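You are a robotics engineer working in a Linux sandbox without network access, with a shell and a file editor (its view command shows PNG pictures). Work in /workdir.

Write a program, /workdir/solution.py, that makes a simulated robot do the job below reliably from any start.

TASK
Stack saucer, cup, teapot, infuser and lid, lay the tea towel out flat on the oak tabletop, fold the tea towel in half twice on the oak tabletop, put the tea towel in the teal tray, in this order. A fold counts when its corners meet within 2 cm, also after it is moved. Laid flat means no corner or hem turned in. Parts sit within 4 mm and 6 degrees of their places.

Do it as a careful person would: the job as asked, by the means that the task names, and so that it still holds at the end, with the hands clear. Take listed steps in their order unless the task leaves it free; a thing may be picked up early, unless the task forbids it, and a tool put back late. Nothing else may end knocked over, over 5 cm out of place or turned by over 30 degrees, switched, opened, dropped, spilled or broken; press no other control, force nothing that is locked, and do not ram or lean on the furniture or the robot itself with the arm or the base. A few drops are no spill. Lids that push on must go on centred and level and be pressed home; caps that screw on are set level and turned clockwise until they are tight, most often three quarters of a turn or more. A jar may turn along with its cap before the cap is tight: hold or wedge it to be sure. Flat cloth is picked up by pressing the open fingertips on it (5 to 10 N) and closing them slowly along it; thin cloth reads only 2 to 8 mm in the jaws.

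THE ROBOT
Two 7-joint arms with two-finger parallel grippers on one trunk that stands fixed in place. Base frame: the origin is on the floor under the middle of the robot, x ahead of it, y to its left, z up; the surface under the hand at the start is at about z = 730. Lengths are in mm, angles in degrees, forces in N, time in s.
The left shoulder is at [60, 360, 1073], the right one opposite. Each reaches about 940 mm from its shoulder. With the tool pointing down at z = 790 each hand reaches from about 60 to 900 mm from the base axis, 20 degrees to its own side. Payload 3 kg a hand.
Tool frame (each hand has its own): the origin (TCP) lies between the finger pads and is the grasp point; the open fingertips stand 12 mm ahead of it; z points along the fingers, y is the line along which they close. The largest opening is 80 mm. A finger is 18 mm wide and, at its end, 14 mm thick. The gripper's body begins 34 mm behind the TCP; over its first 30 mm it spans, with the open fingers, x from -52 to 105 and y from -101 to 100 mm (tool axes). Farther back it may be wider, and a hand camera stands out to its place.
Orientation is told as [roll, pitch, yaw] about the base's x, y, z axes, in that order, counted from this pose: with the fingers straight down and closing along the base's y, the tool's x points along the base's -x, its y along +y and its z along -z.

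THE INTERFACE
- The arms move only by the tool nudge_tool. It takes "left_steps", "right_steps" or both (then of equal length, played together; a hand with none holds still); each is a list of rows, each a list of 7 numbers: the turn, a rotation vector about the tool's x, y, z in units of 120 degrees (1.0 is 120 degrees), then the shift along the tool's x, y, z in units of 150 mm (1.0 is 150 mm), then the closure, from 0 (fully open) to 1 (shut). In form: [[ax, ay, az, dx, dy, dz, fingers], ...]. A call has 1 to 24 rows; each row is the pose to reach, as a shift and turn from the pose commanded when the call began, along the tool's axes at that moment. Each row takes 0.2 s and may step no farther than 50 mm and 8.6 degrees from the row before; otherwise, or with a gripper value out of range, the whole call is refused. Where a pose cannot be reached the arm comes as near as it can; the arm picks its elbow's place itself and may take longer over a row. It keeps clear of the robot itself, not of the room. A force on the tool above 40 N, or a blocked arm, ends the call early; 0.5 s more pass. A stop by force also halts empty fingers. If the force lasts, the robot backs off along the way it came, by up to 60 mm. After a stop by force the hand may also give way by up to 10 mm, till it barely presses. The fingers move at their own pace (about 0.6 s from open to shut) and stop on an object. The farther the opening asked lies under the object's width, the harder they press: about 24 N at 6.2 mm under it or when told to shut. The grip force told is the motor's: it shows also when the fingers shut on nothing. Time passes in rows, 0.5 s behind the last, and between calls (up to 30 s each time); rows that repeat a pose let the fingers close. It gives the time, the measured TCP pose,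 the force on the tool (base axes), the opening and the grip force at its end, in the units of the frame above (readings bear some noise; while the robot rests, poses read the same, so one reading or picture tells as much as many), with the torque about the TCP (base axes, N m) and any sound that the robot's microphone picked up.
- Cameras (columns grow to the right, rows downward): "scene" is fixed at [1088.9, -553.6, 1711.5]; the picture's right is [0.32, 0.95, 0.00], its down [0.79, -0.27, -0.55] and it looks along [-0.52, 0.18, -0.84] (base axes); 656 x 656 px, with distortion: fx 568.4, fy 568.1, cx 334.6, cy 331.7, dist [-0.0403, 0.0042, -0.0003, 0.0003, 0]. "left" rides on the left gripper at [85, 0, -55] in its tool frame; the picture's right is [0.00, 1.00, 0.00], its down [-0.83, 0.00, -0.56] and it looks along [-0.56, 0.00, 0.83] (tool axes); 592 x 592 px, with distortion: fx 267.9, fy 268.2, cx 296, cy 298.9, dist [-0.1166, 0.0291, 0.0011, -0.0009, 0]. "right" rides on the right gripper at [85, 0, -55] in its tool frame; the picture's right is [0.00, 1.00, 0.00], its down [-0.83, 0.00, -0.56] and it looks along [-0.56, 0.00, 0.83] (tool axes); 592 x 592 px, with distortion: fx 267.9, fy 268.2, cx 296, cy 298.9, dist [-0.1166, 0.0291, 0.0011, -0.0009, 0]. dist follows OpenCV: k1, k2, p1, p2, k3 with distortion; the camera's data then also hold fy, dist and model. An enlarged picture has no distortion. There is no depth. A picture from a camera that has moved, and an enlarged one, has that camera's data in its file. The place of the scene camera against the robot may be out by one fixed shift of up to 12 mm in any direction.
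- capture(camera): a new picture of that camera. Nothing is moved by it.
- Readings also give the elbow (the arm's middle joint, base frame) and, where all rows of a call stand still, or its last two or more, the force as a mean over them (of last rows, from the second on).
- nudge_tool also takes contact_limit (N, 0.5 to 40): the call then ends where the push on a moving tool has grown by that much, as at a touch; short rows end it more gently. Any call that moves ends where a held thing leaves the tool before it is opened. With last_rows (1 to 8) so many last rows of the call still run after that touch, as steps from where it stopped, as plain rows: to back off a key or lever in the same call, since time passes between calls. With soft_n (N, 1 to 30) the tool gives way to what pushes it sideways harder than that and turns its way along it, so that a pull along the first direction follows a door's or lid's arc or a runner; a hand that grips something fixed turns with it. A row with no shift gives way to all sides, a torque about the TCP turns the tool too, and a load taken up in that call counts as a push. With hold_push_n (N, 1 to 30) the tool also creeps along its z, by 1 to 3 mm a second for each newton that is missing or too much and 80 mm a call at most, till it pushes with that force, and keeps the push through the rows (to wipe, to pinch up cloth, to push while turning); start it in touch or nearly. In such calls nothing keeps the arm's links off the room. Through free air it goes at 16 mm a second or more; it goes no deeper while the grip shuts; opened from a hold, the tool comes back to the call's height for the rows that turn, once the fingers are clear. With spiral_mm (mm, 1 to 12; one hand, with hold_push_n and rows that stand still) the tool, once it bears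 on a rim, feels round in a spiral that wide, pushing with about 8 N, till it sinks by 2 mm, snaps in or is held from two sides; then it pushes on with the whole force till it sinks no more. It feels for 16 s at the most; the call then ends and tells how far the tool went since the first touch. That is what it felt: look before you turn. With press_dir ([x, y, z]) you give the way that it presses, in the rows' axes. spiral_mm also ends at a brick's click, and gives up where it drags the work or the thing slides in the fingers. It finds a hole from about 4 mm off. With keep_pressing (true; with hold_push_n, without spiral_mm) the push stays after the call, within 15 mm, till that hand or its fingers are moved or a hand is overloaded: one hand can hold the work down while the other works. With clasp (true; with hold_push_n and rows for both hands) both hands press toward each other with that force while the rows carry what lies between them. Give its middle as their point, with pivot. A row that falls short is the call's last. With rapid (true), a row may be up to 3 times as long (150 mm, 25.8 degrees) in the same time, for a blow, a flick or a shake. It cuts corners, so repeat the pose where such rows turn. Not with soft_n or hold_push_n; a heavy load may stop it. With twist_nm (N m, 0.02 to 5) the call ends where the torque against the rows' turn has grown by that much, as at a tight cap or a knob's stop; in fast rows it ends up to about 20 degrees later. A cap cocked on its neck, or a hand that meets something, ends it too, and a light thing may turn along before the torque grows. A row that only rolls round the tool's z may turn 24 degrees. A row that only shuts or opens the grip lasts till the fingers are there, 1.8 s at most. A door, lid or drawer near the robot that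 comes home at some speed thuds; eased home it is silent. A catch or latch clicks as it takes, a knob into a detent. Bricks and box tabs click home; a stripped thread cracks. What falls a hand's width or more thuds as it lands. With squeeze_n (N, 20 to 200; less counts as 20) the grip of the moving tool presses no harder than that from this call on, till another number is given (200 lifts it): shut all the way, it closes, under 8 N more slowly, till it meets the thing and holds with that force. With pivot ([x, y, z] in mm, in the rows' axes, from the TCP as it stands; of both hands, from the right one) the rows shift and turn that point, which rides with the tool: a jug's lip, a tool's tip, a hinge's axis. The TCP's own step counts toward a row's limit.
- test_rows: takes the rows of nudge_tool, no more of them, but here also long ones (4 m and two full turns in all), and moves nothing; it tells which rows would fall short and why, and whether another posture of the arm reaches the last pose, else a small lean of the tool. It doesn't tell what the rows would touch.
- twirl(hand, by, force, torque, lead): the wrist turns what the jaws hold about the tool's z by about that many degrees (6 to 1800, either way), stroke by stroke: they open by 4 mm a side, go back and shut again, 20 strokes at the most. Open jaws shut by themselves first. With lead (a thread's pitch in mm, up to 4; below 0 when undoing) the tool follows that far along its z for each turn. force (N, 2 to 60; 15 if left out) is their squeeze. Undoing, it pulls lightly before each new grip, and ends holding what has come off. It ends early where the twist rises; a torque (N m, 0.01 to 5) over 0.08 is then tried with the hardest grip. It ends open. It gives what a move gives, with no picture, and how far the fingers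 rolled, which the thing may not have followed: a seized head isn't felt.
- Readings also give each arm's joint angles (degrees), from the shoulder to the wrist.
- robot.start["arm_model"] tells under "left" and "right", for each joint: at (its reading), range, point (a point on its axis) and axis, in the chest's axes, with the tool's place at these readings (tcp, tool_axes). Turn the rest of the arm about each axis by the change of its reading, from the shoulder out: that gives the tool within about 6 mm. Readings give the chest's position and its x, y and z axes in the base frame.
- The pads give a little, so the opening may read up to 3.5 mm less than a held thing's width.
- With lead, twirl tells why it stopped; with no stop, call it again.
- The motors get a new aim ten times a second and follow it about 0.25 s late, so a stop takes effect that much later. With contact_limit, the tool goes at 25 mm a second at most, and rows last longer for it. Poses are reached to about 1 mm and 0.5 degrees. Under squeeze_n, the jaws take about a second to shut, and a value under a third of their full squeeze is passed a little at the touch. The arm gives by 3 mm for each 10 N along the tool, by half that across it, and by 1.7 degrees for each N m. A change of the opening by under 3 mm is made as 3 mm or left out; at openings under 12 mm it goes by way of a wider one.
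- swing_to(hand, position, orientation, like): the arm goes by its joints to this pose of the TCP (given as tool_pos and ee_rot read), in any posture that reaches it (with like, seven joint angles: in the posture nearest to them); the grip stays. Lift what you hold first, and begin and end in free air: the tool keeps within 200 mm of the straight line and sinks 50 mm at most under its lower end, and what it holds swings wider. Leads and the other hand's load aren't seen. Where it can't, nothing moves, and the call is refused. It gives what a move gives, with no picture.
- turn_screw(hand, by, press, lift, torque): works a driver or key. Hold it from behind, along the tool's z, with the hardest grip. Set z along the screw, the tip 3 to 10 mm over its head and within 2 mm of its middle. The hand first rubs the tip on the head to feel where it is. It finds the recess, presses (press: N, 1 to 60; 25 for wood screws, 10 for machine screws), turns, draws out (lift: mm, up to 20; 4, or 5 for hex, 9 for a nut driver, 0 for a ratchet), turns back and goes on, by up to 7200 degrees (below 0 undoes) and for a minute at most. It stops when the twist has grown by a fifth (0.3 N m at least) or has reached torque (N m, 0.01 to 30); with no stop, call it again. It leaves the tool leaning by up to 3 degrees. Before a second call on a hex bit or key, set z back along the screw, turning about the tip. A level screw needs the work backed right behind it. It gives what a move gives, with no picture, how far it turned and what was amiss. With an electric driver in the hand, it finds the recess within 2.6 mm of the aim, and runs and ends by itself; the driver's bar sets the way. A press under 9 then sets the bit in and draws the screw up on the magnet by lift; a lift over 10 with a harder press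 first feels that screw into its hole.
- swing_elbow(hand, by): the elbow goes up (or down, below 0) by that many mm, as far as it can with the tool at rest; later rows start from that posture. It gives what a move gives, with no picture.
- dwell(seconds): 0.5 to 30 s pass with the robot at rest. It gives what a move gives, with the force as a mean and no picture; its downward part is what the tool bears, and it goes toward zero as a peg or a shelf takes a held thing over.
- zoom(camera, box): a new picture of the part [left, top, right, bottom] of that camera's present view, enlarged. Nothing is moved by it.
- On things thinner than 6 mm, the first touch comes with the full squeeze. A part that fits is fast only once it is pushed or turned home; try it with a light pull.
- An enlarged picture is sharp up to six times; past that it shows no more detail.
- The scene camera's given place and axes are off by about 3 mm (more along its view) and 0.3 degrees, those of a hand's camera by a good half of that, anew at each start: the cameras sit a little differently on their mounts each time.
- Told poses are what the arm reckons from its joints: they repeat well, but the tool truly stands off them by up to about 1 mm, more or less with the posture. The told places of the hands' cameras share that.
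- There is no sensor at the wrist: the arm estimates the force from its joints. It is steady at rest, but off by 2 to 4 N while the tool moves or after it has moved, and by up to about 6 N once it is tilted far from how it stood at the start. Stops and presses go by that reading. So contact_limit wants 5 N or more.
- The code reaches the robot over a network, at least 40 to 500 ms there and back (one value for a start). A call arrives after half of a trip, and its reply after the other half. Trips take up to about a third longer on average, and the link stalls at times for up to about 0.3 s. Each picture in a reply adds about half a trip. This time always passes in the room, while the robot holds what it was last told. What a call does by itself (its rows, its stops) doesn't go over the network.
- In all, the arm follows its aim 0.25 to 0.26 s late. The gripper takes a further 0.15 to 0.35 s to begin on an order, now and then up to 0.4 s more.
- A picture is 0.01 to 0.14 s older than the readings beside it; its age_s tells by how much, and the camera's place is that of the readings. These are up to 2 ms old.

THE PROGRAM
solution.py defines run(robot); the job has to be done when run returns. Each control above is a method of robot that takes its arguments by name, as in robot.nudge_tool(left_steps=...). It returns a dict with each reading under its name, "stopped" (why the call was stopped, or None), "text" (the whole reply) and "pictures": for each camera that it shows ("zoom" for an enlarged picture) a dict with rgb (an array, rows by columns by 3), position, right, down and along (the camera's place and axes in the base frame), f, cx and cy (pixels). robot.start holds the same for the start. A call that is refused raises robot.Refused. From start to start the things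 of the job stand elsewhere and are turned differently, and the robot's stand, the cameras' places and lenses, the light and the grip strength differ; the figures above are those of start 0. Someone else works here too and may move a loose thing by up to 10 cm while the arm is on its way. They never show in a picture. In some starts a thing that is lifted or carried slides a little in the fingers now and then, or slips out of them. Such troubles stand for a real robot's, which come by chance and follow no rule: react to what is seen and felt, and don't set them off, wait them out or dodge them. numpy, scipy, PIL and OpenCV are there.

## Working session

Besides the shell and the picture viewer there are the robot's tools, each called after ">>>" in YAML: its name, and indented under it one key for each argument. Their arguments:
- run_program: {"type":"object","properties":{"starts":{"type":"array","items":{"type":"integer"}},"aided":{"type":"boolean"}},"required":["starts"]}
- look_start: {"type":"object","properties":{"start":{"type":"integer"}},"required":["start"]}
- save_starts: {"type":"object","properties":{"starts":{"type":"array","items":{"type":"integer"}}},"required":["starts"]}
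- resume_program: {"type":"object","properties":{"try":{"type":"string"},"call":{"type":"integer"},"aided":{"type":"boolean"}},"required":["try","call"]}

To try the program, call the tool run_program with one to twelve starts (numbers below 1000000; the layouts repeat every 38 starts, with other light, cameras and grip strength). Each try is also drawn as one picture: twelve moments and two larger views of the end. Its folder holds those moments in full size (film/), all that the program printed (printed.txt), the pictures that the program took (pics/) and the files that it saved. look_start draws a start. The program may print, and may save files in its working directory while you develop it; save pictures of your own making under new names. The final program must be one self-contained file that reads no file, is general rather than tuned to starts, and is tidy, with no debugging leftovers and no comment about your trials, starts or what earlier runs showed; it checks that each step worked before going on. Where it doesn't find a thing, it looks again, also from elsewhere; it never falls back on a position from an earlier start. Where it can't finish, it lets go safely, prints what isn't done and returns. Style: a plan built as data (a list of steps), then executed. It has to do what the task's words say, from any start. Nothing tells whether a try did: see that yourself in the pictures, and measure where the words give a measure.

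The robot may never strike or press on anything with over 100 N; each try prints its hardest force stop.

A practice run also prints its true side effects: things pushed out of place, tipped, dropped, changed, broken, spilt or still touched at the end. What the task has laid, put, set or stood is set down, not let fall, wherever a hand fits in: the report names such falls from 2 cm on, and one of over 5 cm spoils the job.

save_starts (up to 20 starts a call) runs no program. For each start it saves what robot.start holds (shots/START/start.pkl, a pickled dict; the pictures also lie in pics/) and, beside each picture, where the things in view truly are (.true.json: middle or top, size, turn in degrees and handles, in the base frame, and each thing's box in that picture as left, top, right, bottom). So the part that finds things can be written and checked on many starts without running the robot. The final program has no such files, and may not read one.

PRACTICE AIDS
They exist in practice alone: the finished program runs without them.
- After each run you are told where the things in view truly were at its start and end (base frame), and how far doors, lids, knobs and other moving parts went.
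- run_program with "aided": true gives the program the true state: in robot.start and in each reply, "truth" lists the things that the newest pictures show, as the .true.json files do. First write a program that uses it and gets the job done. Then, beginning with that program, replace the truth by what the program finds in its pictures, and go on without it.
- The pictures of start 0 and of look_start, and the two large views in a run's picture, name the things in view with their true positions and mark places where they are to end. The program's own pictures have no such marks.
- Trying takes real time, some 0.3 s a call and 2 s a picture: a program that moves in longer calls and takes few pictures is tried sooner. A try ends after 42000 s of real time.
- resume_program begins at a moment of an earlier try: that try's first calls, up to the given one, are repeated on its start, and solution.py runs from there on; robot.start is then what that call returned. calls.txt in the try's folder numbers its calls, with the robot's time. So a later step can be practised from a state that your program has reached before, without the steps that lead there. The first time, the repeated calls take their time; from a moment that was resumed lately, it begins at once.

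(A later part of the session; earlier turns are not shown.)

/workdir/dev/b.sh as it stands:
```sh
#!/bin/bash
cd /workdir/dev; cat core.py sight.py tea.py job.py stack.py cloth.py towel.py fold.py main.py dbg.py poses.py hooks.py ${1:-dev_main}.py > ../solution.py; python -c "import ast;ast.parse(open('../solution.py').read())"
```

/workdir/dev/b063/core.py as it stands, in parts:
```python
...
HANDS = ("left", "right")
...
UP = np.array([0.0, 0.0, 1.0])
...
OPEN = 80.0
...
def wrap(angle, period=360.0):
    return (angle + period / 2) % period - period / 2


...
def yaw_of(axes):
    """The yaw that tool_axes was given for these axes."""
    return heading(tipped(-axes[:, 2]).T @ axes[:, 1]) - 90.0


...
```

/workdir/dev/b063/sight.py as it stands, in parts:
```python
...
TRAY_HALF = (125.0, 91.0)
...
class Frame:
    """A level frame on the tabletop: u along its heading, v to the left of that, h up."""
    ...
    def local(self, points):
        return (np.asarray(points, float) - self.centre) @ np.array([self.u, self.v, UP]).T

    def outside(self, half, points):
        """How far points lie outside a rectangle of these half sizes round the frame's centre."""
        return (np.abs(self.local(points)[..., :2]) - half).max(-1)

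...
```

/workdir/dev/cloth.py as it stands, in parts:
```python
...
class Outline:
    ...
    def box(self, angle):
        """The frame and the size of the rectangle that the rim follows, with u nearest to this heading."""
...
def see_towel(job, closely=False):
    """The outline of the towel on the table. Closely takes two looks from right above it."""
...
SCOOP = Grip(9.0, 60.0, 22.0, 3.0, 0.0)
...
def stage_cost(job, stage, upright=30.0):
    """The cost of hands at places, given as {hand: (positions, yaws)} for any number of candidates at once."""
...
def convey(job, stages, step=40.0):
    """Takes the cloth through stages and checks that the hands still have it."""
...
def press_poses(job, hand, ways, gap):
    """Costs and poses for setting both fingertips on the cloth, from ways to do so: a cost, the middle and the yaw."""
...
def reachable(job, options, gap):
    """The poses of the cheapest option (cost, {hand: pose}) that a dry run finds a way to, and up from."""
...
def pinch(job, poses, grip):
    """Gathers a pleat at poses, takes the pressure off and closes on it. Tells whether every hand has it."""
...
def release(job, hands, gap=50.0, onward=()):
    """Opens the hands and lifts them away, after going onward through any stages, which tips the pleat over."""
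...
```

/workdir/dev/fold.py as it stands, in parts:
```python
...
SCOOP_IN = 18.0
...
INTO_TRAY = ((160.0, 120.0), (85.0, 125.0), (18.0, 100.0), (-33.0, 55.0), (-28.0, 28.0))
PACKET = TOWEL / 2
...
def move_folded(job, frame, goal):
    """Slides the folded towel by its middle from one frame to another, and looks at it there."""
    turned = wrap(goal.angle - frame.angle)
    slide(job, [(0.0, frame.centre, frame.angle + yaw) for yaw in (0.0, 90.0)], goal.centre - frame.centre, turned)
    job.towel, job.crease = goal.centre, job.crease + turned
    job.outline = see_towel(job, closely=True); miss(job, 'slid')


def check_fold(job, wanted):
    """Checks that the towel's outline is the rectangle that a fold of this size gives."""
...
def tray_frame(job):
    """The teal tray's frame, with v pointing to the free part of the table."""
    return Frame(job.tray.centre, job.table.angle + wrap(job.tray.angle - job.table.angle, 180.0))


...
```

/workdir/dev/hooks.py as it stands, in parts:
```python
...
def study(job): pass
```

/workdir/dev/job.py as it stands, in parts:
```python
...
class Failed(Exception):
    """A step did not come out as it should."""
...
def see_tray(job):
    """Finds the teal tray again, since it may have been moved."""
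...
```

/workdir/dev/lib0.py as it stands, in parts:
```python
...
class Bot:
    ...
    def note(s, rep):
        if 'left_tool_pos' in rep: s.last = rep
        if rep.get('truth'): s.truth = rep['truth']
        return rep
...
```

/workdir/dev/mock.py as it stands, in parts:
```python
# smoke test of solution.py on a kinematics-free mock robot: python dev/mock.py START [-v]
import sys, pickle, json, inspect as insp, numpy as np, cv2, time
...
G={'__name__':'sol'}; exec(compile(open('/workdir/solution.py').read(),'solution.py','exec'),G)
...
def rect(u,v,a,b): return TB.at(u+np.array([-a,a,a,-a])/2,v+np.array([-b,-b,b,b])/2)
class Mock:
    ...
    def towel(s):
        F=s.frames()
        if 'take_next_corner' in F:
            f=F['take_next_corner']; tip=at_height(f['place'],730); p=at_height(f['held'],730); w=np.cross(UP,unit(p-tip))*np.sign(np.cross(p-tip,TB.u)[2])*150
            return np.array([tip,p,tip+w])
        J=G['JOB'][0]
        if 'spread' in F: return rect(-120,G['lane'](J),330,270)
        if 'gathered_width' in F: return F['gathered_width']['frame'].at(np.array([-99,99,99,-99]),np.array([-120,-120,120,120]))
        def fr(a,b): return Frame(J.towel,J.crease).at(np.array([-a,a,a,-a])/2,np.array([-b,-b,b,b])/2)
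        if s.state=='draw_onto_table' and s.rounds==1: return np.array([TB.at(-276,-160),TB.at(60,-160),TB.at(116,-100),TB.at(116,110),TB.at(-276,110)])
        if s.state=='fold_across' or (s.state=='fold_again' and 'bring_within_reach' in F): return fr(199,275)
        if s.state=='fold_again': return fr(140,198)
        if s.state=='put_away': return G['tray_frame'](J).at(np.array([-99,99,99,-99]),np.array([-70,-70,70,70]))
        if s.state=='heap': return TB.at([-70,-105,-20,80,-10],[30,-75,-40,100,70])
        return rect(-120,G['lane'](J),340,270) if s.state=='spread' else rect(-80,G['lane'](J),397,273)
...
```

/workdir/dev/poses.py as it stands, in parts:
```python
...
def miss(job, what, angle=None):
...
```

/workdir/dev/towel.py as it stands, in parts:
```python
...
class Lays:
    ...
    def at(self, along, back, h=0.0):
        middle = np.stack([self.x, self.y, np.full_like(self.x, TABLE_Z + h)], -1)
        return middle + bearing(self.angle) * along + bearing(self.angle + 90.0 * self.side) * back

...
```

```bash
cd /workdir/dev; cat fold.py
```

```text
# ---------------------------------------------------------------- folding

INSET = 21.0
SCOOP_IN = 18.0
TAUT = 3.0
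INTO_TRAY = ((160.0, 120.0), (85.0, 125.0), (18.0, 100.0), (-33.0, 55.0), (-28.0, 28.0))
PACKET = TOWEL / 2
HEADINGS = np.arange(-180.0, 180.0, 15.0)


def fold_path(low, brush):
    """The crease's way down, as distances from its end and heights. The hems first brush the table, then trail."""
    return ((low + brush + 30.0, low + 30.0), (low + brush + 10.0, low + 7.0), (low + 10.0, low - 12.0),
            (0.45 * low, 0.6 * low), (0.0, 27.0), (-45.0, 35.0))


def off_free_table(job, points, margin):
    """A cost for cloth that lies at these points, near a tray or the table's edge."""
    return lacking(np.minimum(clear_of_trays(job, points), -job.table.outside(TABLE_HALF, points)), margin, 3.0)


def piece_cost(job, middles, angles, size):
    """The same for whole rectangles of this size, with their first side along the headings."""
    return np.max([off_free_table(job, middles + bearing(angles) * u * size[0] + bearing(angles + 90.0) * v * size[1], 16.0)
                   for u, v in product((-0.5, 0.0, 0.5), repeat=2)], 0)


def creasing_cost(job, middles, angles, length):
    """How badly the hands, back to back, could pinch the ends of lines of this length."""
    costs = []
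    for line in (angles, angles + 180.0):
        half, places = bearing(line) * (length / 2 - INSET), at_height(middles, TABLE_Z + 22.0)
        costs.append(stage_cost(job, {"left": (places - half, line), "right": (places + half, line + 180.0)}, 300.0))
    return np.minimum(*costs)


def move_folded(job, frame, goal):
    """Slides the folded towel by its middle from one frame to another, and looks at it there."""
    turned = wrap(goal.angle - frame.angle)
    slide(job, [(0.0, frame.centre, frame.angle + yaw) for yaw in (0.0, 90.0)], goal.centre - frame.centre, turned)
    job.towel, job.crease = goal.centre, job.crease + turned
    job.outline = see_towel(job, closely=True); miss(job, 'slid')


def check_fold(job, wanted):
    """Checks that the towel's outline is the rectangle that a fold of this size gives."""
    frame, size = job.outline.box(job.crease)
    corners, deepest = job.outline.dents(frame, size)
    note('fold', job.table.local(job.towel), job.table.local(frame.centre), frame.angle - job.table.angle, size, corners, deepest, job.outline.area / wanted.prod(), 'towel'); miss(job, 'fold'); study(job)
    if np.any(np.abs(size - wanted) > (10.0, 15.0)) or max(corners.max(), deepest) > 12.5:
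        raise Failed("the towel's edges do not meet")


def line_options(job, ends, gap):
    """Costs and poses for pinching both ends of a line, at best with the hands back to back."""
    angle, options = heading(ends[1] - ends[0]), []
    for first in HANDS:
        for cost, poses in press_pairs(job, {first: [(0.0, ends[0], angle)], other(first): [(0.0, ends[1], angle)]}, gap):
            facing = sum(np.dot(axes[:, 0], np.mean(ends, 0) - p) > 0.0 for p, axes in poses.values())
            options.append((cost + 15.0 * facing, poses))
    return options


def bring_within_reach(job, frame, size):
    """Slides the towel to where both hands can pinch its middle line, the frame's u, if they can't do so well here."""
    def pinching(there):
        ends = there.at(np.array([-1.0, 1.0]) * (size[0] / 2 - INSET), 0.0)
        return min((cost for cost, _ in line_options(job, ends, 60.0)), default=IMPOSSIBLE)

    middles, angles = job.table.grid(220.0, 140.0, 20.0)[:, :, None], frame.angle + np.arange(-90.0, 91.0, 15.0)
    moving = 60.0 + piece_cost(job, middles, angles, size) + norm(middles - frame.centre) / 10.0 + np.abs(angles - frame.angle) / 5.0
    best, goal = pinching(frame), None
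    here = best
    for flat in np.argsort(moving + creasing_cost(job, middles, angles, size[0]), axis=None)[RANKS[:10]]:
        i, j, k = np.unravel_index(flat, moving.shape)
        there = Frame(middles[i, j, 0], angles[k])
        if moving[i, j, k] < best:
            best, goal = min((best, goal), (moving[i, j, k] + pinching(there), there), key=lambda option: option[0])
    note('within', here, best)
    if goal:
        move_folded(job, frame, goal)


def pinch_middle_line(job, angle, grip, layers):
    """Pinches the towel with both hands near the ends of the middle line that runs about along this heading.

    A pleat that has not drawn in the ends of every layer is smoothed out and made again with a harder push.
    """
    for push in grip.push + np.array([0.0, 5.0, 8.0]):
        frame, size = job.outline.box(angle)
        reach = size[0] / 2 - INSET
        ends = [frame.at(u, job.outline.edges_across(frame, u * 0.8).mean()) for u in (-reach, reach)]
        note('ends', [job.table.local(e) for e in ends], 'towel')
        poses = reachable(job, line_options(job, ends, grip.gap), grip.gap)
        gripped = pinch(job, poses, replace(grip, push=push))
        width = gathered_width(job, frame, size) if layers > 1 else 0.0
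        note('width', width, size[1])
        if gripped and width < size[1] - 20.0:
            return
        miss(job, 'thin')
        release(job, HANDS, grip.narrow)
        press(job, poses, grip.narrow, push, grip.gap + 6.0)
        release(job, HANDS, grip.gap + 6.0)
        job.outline = see_towel(job, closely=True); miss(job, 'smoothed')
    raise Failed("the towel's middle line was not gripped")


def fold_lays(job, hang, path, outlook):
    """The ways to lay down the towel that hangs from the hands, with costs; outlook gives those for the next step."""
    aim = job.rig.aim
    line = aim["right"][0] - aim["left"][0]
    span = norm(line)
    grid = np.meshgrid(np.arange(-260.0, 201.0, 20.0), np.arange(-160.0, 141.0, 20.0), HEADINGS, (1.0, -1.0))
    u, v, angle, side = (x.ravel() for x in grid)
    grips = [yaw_of(aim[hand][1]) - heading(line) for hand in HANDS]
    lays = Lays(*job.table.at(u, v).T[:2], job.table.angle + angle, side, *grips)
    turned = np.abs(wrap(lays.angle - heading(line)))
    costs = turned / 6.0 + norm(lays.at(0.0, path[0][0]) - at_height(aim["left"][0] + line / 2, TABLE_Z)) / 25.0
    costs += piece_cost(job, lays.at(0.0, (path[1][0] - 10.0) / 2), lays.angle, (span + 2 * INSET, path[1][0] + 10.0))
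    best = np.flatnonzero((costs < 90.0) & (turned < 125.0))
    lays = lays[best]
    stages = lays.stages(span, path)
    costs = costs[best] + sum(stage_cost(job, stages[i], upright) for i, upright in ((0, 50.0), (2, 50.0), (4, 150.0), (5, 10.0))) / 2
    for hand in HANDS:
        roll = wrist_roll(hand, *stages[0][hand]) - wrist_roll(hand, aim[hand][0], yaw_of(aim[hand][1]))
        costs += IMPOSSIBLE * (np.abs(roll) > 170.0)
    return lays, costs + outlook(lays.at(0.0, hang / 2 - 16.0), lays.onward())


def lay_fold(job, hang, path, pull, outlook):
    """Lifts the pinched line, pulling it taut by so much, till both halves hang together, and lays them down."""
    line = job.rig.aim["right"][0] - job.rig.aim["left"][0]
    span = norm(line) + pull
    lays, costs = fold_lays(job, hang, path, outlook)
    lift = {hand: (p + unit(line) * side * pull / 2, yaw)
            for side, (hand, (p, yaw)) in zip((-1, 1), raised(job, HANDS, path[0][1] + 5.0).items())}
    lay = lays[choose(job, "lay the fold down", costs, lambda index: legs_through(
        job, [lift] + lays[index].stages(span, path)))]
    convey(job, [lift], step=30.0); miss(job, 'hang', lay.onward())
    convey(job, lay.stages(span, path)[:3], 28.0); miss(job, 'brush', lay.onward())
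    convey(job, lay.stages(span, path)[3:5], 28.0); miss(job, 'down', lay.onward())
    release(job, HANDS, 24.0, lay.stages(span, path)[5:])
    job.towel, job.crease = lay.at(0.0, hang / 2 - 16.0), float(lay.onward())
    job.outline = see_towel(job, closely=True)


def fold_across(job):
    """Folds the flat towel so that its short edges meet."""
    pinch_middle_line(job, job.table.angle + 90.0, ONE_LAYER, 1)
    lay_fold(job, PACKET[0], fold_path(194.0, 55.0), 0.0, lambda middles, creases: np.minimum(creasing_cost(job, middles, creases, PACKET[0]), 80.0))
    check_fold(job, TOWEL / (2, 1) + 4.0)


def tray_frame(job):
    """The teal tray's frame, with v pointing to the free part of the table."""
    return Frame(job.tray.centre, job.table.angle + wrap(job.tray.angle - job.table.angle, 180.0))


def boarding_cost(job, middles, creases):
    """How far packets lie from the place beside the tray, with the crease toward it, from which they go in."""
    tray = tray_frame(job)
    return np.minimum(np.abs(wrap(creases - tray.angle + 90.0)) / 2.0, 25.0) + norm(middles - tray.at(0.0, 220.0)) / 15.0


def fold_again(job):
    """Folds the towel at right angles to its first crease."""
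    bring_within_reach(job, *job.outline.box(job.crease))
    pinch_middle_line(job, job.crease, TWO_LAYERS, 2); miss(job, 'pinch2')
    lay_fold(job, PACKET[1], fold_path(120.0, 85.0), TAUT, partial(boarding_cost, job))
    check_fold(job, PACKET[::-1] + 4.0)


def put_away(job):
    """Takes the packet by its last crease and draws it over the rim into the tray."""
    see_tray(job)
    tray = tray_frame(job)
    frame, size = job.outline.box(job.crease)
    if abs(wrap(frame.angle - tray.angle + 90.0)) > 20.0 or abs(tray.local(frame.centre)[0]) > 50.0:
        move_folded(job, frame, Frame(tray.at(0.0, 225.0), tray.angle - 90.0))
        frame, size = job.outline.box(job.crease)
    grip = frame.at(size[0] / 2 - SCOOP_IN, 0.0)
    options = [option for hand in HANDS for option in press_poses(job, hand, [(0.0, grip, frame.angle + 90.0)], SCOOP.gap)]

    def stages_of(poses):
        (hand, (p, axes)), = poses.items()
        yaw = yaw_of(axes) + tray.angle - 90.0 - frame.angle
        return [{hand: (p + UP * 25.0, yaw_of(axes))}] + [
            {hand: (tray.at(0.0, v, h), yaw)} for v, h in INTO_TRAY]

    poses = reachable(job, [(cost + sum(stage_cost(job, x) for x in stages_of(poses)[1:4]), poses) for cost, poses in options], SCOOP.gap)
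    if not pinch(job, poses, SCOOP):
        raise Failed("the packet was not gripped")
    miss(job, 'scoop')
    convey(job, stages_of(poses)[:3], step=20.0); miss(job, 'rim'); convey(job, stages_of(poses)[3:], step=20.0); miss(job, 'in')
    release(job, list(poses), 26.0)
    job.towel = tray.centre
    job.outline = see_towel(job)
    note('tray', tray.local(job.outline.rim).min(0), tray.local(job.outline.rim).max(0), 'towel'); miss(job, 'tray'); study(job)
    if tray.outside(TRAY_HALF, job.outline.rim).max() > 3.0 or job.outline.area < 0.85 * PACKET.prod():
        raise Failed("the towel does not lie inside the tray")
```

```bash
cd /workdir; python - <<'E'
s=open('dev/mock.py').read()
s=s.replace("""        if 'spread' in F: return rect(-120,G['lane'](J),330,270)
""","""        if 'spread' in F: return rect(-120,G['lane'](J),330,270)
        if 'gathered_width' in F: return F['gathered_width']['frame'].at(np.array([-99,99,99,-99]),np.array([-120,-120,120,120]))
""")
open('dev/mock.py','w').write(s)
E
bash dev/b.sh; ls shots | head -50; cd /tmp; (timeout 280 python /workdir/dev/mock.py 3 2>&1 | tail -20) & (timeout 280 python /workdir/dev/mock.py 0 2>&1 | tail -20); wait
```

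```text
0
1
10
11
12
13
14
15
16
17
18
19
2
20
21
22
23
24
25
26
27
28
29
3
30
31
32
33
34
35
36
37
38
39
4
5
6
7
8
9
ry: _run(robot)
         ~~~~^^^^^^^
  File "solution.py", line 2338, in run
    step.action(job)
    ~~~~~~~~~~~^^^^^
  File "solution.py", line 2090, in lay_flat
    open_out(job)
    ~~~~~~~~^^^^^
  File "solution.py", line 2066, in open_out
    keeper = take_short_edge(job)
  File "solution.py", line 2038, in take_short_edge
    take_next_corner(job, keeper, lay_crown(job, keeper, lays, costs))
    ~~~~~~~~~~~~~~~~^^^^^^^^^^^^^^^^^^^^^^^^^^^^^^^^^^^^^^^^^^^^^^^^^^
  File "solution.py", line 1894, in take_next_corner
    release(job, [hand] * (job.rig.gap[hand] < OPEN))
                 ~~~~~~~^~~~~~~~~~~~~~~~~~~~~~~~~~~~
TypeError: can't multiply sequence by non-int of type 'numpy.bool'

0 state heap sim s 236 calls 146 cpu 20
ry: _run(robot)
         ~~~~^^^^^^^
  File "solution.py", line 2338, in run
    step.action(job)
    ~~~~~~~~~~~^^^^^
  File "solution.py", line 2090, in lay_flat
    open_out(job)
    ~~~~~~~~^^^^^
  File "solution.py", line 2066, in open_out
    keeper = take_short_edge(job)
  File "solution.py", line 2038, in take_short_edge
    take_next_corner(job, keeper, lay_crown(job, keeper, lays, costs))
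    ~~~~~~~~~~~~~~~~^^^^^^^^^^^^^^^^^^^^^^^^^^^^^^^^^^^^^^^^^^^^^^^^^^
  File "solution.py", line 1894, in take_next_corner
    release(job, [hand] * (job.rig.gap[hand] < OPEN))
                 ~~~~~~~^~~~~~~~~~~~~~~~~~~~~~~~~~~~
TypeError: can't multiply sequence by non-int of type 'numpy.bool'

3 state heap sim s 238 calls 146 cpu 20
```

```bash
cd /workdir/dev; cat stack.py
```

```text
# ---------------------------------------------------------------- stacking

HOVER = 95.0


def sight_part(job, hand, part, guess, likeness):
    """The part's placing from where the hand is, or None if nothing so much like it is near the guess."""
    view = job.rig.zoom(hand, guess.at(part.height * 0.7), part.radius + 28.0)
    placing, match = fit_part(view, part, guess, 10.0)
    marks = mark_match([view], [surfaces(view)], part, placing.foot, placing.axis, on_ground=False)
    note('sight', part, placing, match, marks)
    if match < 0.33 or marks < likeness or placing.tilt() > 25.0:
        return None
    if part.limbs:
        placing.handle += wrap(handle_heading([view], part, placing) - placing.handle,
                               180.0 if part is TEAPOT else 360.0)
    return placing


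def measure(job, hand, part, last=None):
    """The mean of two looks at a part from opposite sides, or None if it isn't near where it was."""
    guess = job.placings[part]
    job.hover(guess.at(part.height), HOVER, [hand], last)
    if hand not in job.rig.cast:
        job.capture(hand)
    first = sight_part(job, hand, part, guess, 0.58)
    if first is None:
        return None
    job.turn_half_round(hand)
    guess = Placing(first.at(part.height) - guess.axis * part.height, guess.axis, first.handle)
    second = sight_part(job, hand, part, guess, 0.25)
    if second is None or norm((first.at(part.height) - second.at(part.height))[:2]) > 12.0:
        return None
    placing = Placing((first.foot + second.foot) / 2, unit(first.axis + second.axis), (first.handle + second.handle) / 2)
    note('measure', part, placing)
    return placing


def find_again(job, part):
    """Searches round a part's last place, then over the whole table."""
    places = [job.placings[part].foot] + [job.table.at(u, v) for u, v in ((-60, 260), (-60, 0), (100, 200), (-60, -260))]
    taken = [(neighbour, placing.foot) for neighbour, placing in job.placings.items() if neighbour is not part]
    views = []
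    for place in places:
        views.append(job.look(at_height(place, TABLE_Z), 330.0))
        found = search_parts(views, [part], job.table, taken)
        if found:
            job.placings[part] = found[part]
            if part.limbs:
                found[part].handle = handle_heading(views, part, found[part])
            return
    raise Failed("the %s was not found" % part.name)


def floor_under(job, p):
    """The height of the tabletop or of the tea tray's floor at a point."""
    on_tray = np.all(np.abs(job.tea_tray.local(p)[:2]) < TEA_TRAY_HALF)
    return TABLE_Z + TRAY_FLOOR * on_tray


def inspect(job, hand, part, last=None):
    """Measures a part from close by, following it if it has been moved. Heights are taken from what it stands on."""
    for _ in range(3):
        placing = measure(job, hand, part, last)
        if placing:
            middle, base = placing.at(part.height * 0.8), job.under.get(part)
            floor = job.placings[base].foot[2] + base.seat if base else floor_under(job, middle)
            if placing.tilt() < 2.5:
                placing.foot, placing.axis = middle - UP * part.height * 0.8, UP
            if abs(placing.foot[2] - floor) < 8.0:
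                placing.foot[2] = floor + 0.6 * part.radius * norm(placing.axis[:2])
            job.placings[part] = placing
            return placing
        find_again(job, part)
    raise Failed("the %s could not be measured" % part.name)


def grasp_pose(part, placing, yaw, side, lean):
    """The tool's pose on a part; side tells on which side of the tool the part's axis lies."""
    radius, height, inward = part.grip
    across = bearing(yaw + 90.0) * side
    axes = turn(np.cross(across, UP), inward) @ tool_axes(yaw, lean)
    return placing.foot + tipped(placing.axis) @ (UP * height - across * radius), tipped(placing.axis) @ axes


def seat_of(job, base):
    """The placing that the next part has when it sits on the base."""
    placing = job.placings[base]
    return Placing(placing.at(base.height * 0.8) + UP * (base.seat - base.height * 0.8), UP, placing.handle)


def plan_transfer(job, part, seat, spins, hands=HANDS):
    """Chooses hand, grasp and one of the turns for taking a part to a placing."""
    source = job.placings[part]
    posts, end_posts = job.posts(skip=[part]), job.posts(skip=PARTS[:PARTS.index(part) + 1])
    grasps = [(yaw, 1.0) for yaw in np.arange(0.0, 360.0, 15.0)]
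    if part is CUP:
        grasps = [(source.handle + way - 90.0 * side, side) for way in (0.0, 90.0, -90.0) for side in (1.0, -1.0)]
    options = []
    for hand, (yaw, side), lean in product(hands, grasps, (0.0, 10.0, -10.0, 20.0, -20.0, -30.0)):
        p, axes = grasp_pose(part, source, yaw, side, lean)
        cost = job.pose_cost(hand, p, axes, part.jaws[0], posts) + strain(hand, at_height(p, seat.foot[2] + 90.0), axes)
        cost += abs(lean) * (3.0 if part is TEAPOT else 1.0) + job.turn_cost(hand, p, axes)
        cost += norm(job.rig.aim[hand][0] - p) / 50.0
        for spin in spins if cost < IMPOSSIBLE else ():
            q, final = grasp_pose(part, seat, yaw + spin, side, lean)
            roll = abs(wrist_roll(hand, q, yaw + spin) - wrist_roll(hand, p, yaw))
            total = cost + job.pose_cost(hand, q, final, part.jaws[0], end_posts) + roll / 20.0
            options.append((total + strain(hand, q + UP * 70.0, final), hand, yaw, side, lean, spin))
    if not options or min(options)[0] >= IMPOSSIBLE:
        raise Failed("no hand can take the %s to its place" % part.name)
    note('plan', part, min(options))
    return min(options)[1:]


def holds(rig, hand, part):
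    return abs(rig.width(hand) - part.jaws[1]) < 3.5


def let_go(job, hand, gap, rise=70.0):
    rig = job.rig
    p, axes = rig.aim[hand]
    rig.move(hand, (None, None, gap))
    rig.move(hand, (p + UP * 30.0,), (p + UP * rise,), step=30.0)


def pick(job, hand, part, p, axes):
    """Closes the hand on a part at a pose. Gives how far the tool stands from that pose, in its own axes."""
    rig, gap, wanted = job.rig, part.jaws[0], p
    job.park(other(hand))
    above = p + job.placings[part].axis * 20.0
    job.go({hand: (above + UP * 30.0, axes, gap)})
    clear = rig.move(hand, (above,), (), step=15.0, contact_limit=8.0)
    if clear and part is TEAPOT:
        rig.move(hand, (p - UP * 7.0,), step=8.0, contact_limit=5.0)
        wanted = p = at_height(p, rig.pose(hand)[0][2] + 2.0)
    if clear and rig.move(hand, (p,), step=8.0, contact_limit=8.0):
        rig.move(hand, (None, None, 0.0))
    if not holds(rig, hand, part):
        let_go(job, hand, gap)
        raise Failed("the %s was not gripped" % part.name)
    return axes.T @ (rig.pose(hand)[0] - wanted) * [1.0, 0.0, 1.0]


def carry(job, hand, part, p, axes):
    """Takes the held part to a pose of the tool, no higher than needed."""
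    rig = job.rig
    here, now = rig.aim[hand]
    posts = job.posts(skip=[part])
    track = np.linspace(here, p, 12)[:, None, :2]
    near = np.linalg.norm(track - posts[:, :2], axis=-1).min(0) < posts[:, 2] + part.grip[0] + 90.0
    z = max(p[2], here[2] + 25.0, posts[near, 3].max(initial=0.0) + part.grip[1] + 15.0)
    across = rig.route(hand, (at_height(here, z), now), (at_height(p, z), axes))
    rig.move(hand, (here + UP * 12.0,), (at_height(here, z),), *across, (p,), (), step=28.0, swing=6.0)
    if not holds(rig, hand, part):
        job.under.pop(part, None)
        job.placings[part] = Placing(at_height(rig.pose(hand)[0], TABLE_Z), UP)
        let_go(job, hand, part.jaws[0])
        find_again(job, part)
        raise Failed("the %s slipped out of the fingers" % part.name)


def lower(job, hand, p, axes, beyond):
    """Lowers the held part until it bears on something. Gives the height left to the pose, or None without a touch."""
    rig = job.rig
    rig.move(hand, (at_height(p, rig.aim[hand][0][2]), axes), ())
    if rig.move(hand, (p - UP * beyond,), step=5.0, contact_limit=6.0):
        return None
    return rig.pose(hand)[0][2] - p[2]


def put_down(job, hand, part, spot, p, axes):
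    """Stands the held part on a free spot, for which the tool has this pose."""
    carry(job, hand, part, p + UP * 25.0, axes)
    lower(job, hand, p, axes, 10.0)
    job.under.pop(part, None)
    job.placings[part] = spot
    let_go(job, hand, part.jaws[0])


def take_off(job, part):
    """Takes a part off the stack and back to where it came from."""
    spot = job.homes[part]
    spins = [wrap(spot.handle - job.placings[part].handle)] if part.limbs else (-45.0, 0.0, 45.0)
    hand, yaw, side, lean, spin = plan_transfer(job, part, spot, spins)
    pick(job, hand, part, *grasp_pose(part, job.placings[part], yaw, side, lean))
    put_down(job, hand, part, spot, *grasp_pose(part, spot, yaw + spin, side, lean))


def plan_stacking(job, part, base, hands=HANDS):
    """Chooses hand, grasp and turn for putting a part on its base. Handles end up along the table's depth."""
    handle, spins = job.placings[part].handle, np.arange(-90.0, 91.0, 45.0)
    if part.limbs:
        spins = [wrap(job.table.angle + way - handle) for way in (0.0, 180.0)]
    if part is TEAPOT:
        spins = [wrap(job.placings[base].handle - handle)]
    return plan_transfer(job, part, seat_of(job, base), spins, hands)


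def sits(placing, part, seat, sank_home):
    """Whether a part is on its seat. One that sank home and stands level may have taken its base along a little."""
    off = placing.at(part.height * 0.8) - seat.at(part.height * 0.8)
    note('seated', part, off, placing.tilt())
    shifted_together = sank_home and placing.tilt() < 2.5 and norm(off[:2]) < 14.0
    return placing.tilt() < 3.2 and abs(off[2]) < 6.0 and (norm(off[:2]) < 3.0 or shifted_together)


def stack(job, part, base):
    """Puts a part on its base and checks how it sits."""
    if part in job.under:
        take_off(job, part)
    hand = plan_stacking(job, part, base)[0]
    inspect(job, hand, base)
    source = inspect(job, hand, part, plan_stacking(job, part, base, [hand])[1])
    hand, yaw, side, lean, spin = plan_stacking(job, part, base, [hand])
    grasp = grasp_pose(part, source, yaw, side, lean)
    offset = pick(job, hand, part, *grasp)
    seat = seat_of(job, base)
    p, axes = grasp_pose(part, seat, yaw + spin, side, lean)
    p = p + axes @ offset
    carry(job, hand, part, p + UP * (base.height - base.seat + 12.0), axes)
    left = lower(job, hand, p, axes, 4.0)
    note('down', part, left, job.capture(hand))
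    if left is None or left > 7.0:
        put_down(job, hand, part, source, *grasp)
        raise Failed("the %s did not go into the %s" % (part.name, base.name))
    job.homes[part], job.under[part] = source, base
    job.placings[part] = Placing(seat.foot.copy(), UP, source.handle + spin)
    let_go(job, hand, part.jaws[0])
    if not any(sits(inspect(job, hand, part), part, seat, left < 2.2) for _ in range(2)):
        raise Failed("the %s does not sit on the %s" % (part.name, base.name))
```

```bash
cd /workdir; python - <<'E'
s=open('dev/towel.py').read()
s=s.replace("release(job, [hand] * (job.rig.gap[hand] < OPEN))","release(job, [hand] if job.rig.gap[hand] < OPEN else [])")
open('dev/towel.py','w').write(s)
s=open('dev/fold.py').read()
old=s[s.index("def put_away(job):"):]
new='''def board_tray(job, tray):
    """Takes the packet by its last crease and draws it over the rim into the tray. Tells whether it was gripped."""
    frame, size = job.outline.box(job.crease)
    if abs(wrap(frame.angle - tray.angle + 90.0)) > 20.0 or abs(tray.local(frame.centre)[0]) > 50.0:
        move_folded(job, frame, Frame(tray.at(0.0, 225.0), tray.angle - 90.0))
        frame, size = job.outline.box(job.crease)
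    grip = frame.at(size[0] / 2 - SCOOP_IN, 0.0)
    options = [option for hand in HANDS for option in press_poses(job, hand, [(0.0, grip, frame.angle + 90.0)], SCOOP.gap)]

    def stages_of(poses):
        (hand, (p, axes)), = poses.items()
        yaw = yaw_of(axes) + tray.angle - 90.0 - frame.angle
        return [{hand: (p + UP * 25.0, yaw_of(axes))}] + [{hand: (tray.at(0.0, v, h), yaw)} for v, h in INTO_TRAY]

    poses = reachable(job, [(cost + sum(stage_cost(job, x) for x in stages_of(poses)[1:4]), poses) for cost, poses in options], SCOOP.gap)
    gripped = pinch(job, poses, SCOOP)
    miss(job, 'scoop')
    if gripped:
        convey(job, stages_of(poses)[:3], step=20.0); miss(job, 'rim'); convey(job, stages_of(poses)[3:], step=20.0); miss(job, 'in')
        job.towel = tray.centre
    release(job, list(poses), 26.0)
    return gripped


def put_away(job):
    """Puts the packet in the tray and checks that it lies there as it was folded."""
    see_tray(job)
    tray = tray_frame(job)
    for _ in range(3):
        if board_tray(job, tray):
            break
        job.outline = see_towel(job, closely=True)
        check_fold(job, PACKET[::-1] + 4.0)
    else:
        raise Failed("the packet was not gripped")
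    job.outline = see_towel(job)
    note('tray', tray.local(job.outline.rim).min(0), tray.local(job.outline.rim).max(0), 'towel'); miss(job, 'tray'); study(job)
    if tray.outside(TRAY_HALF, job.outline.rim).max() > 3.0 or job.outline.area < 0.85 * PACKET.prod():
        raise Failed("the towel does not lie inside the tray")
'''
s=s.replace(old,new)
open('dev/fold.py','w').write(s)
E
grep -n "\* (.*[<>=]" dev/{core,job,stack,cloth,towel,fold,main}.py | grep "\] \*" ; bash dev/b.sh; cd /tmp; (timeout 280 python /workdir/dev/mock.py 3 2>&1 | tail -20) & (timeout 280 python /workdir/dev/mock.py 0 2>&1 | tail -20); wait
```

```text
   > FAILED lay the tea towel out flat a corner or hem of the towel is turned in 298.40
0 state put_away sim s 499 calls 270 cpu 30
   > FAILED lay the tea towel out flat a corner or hem of the towel is turned in 297.60
3 state put_away sim s 486 calls 270 cpu 30
```

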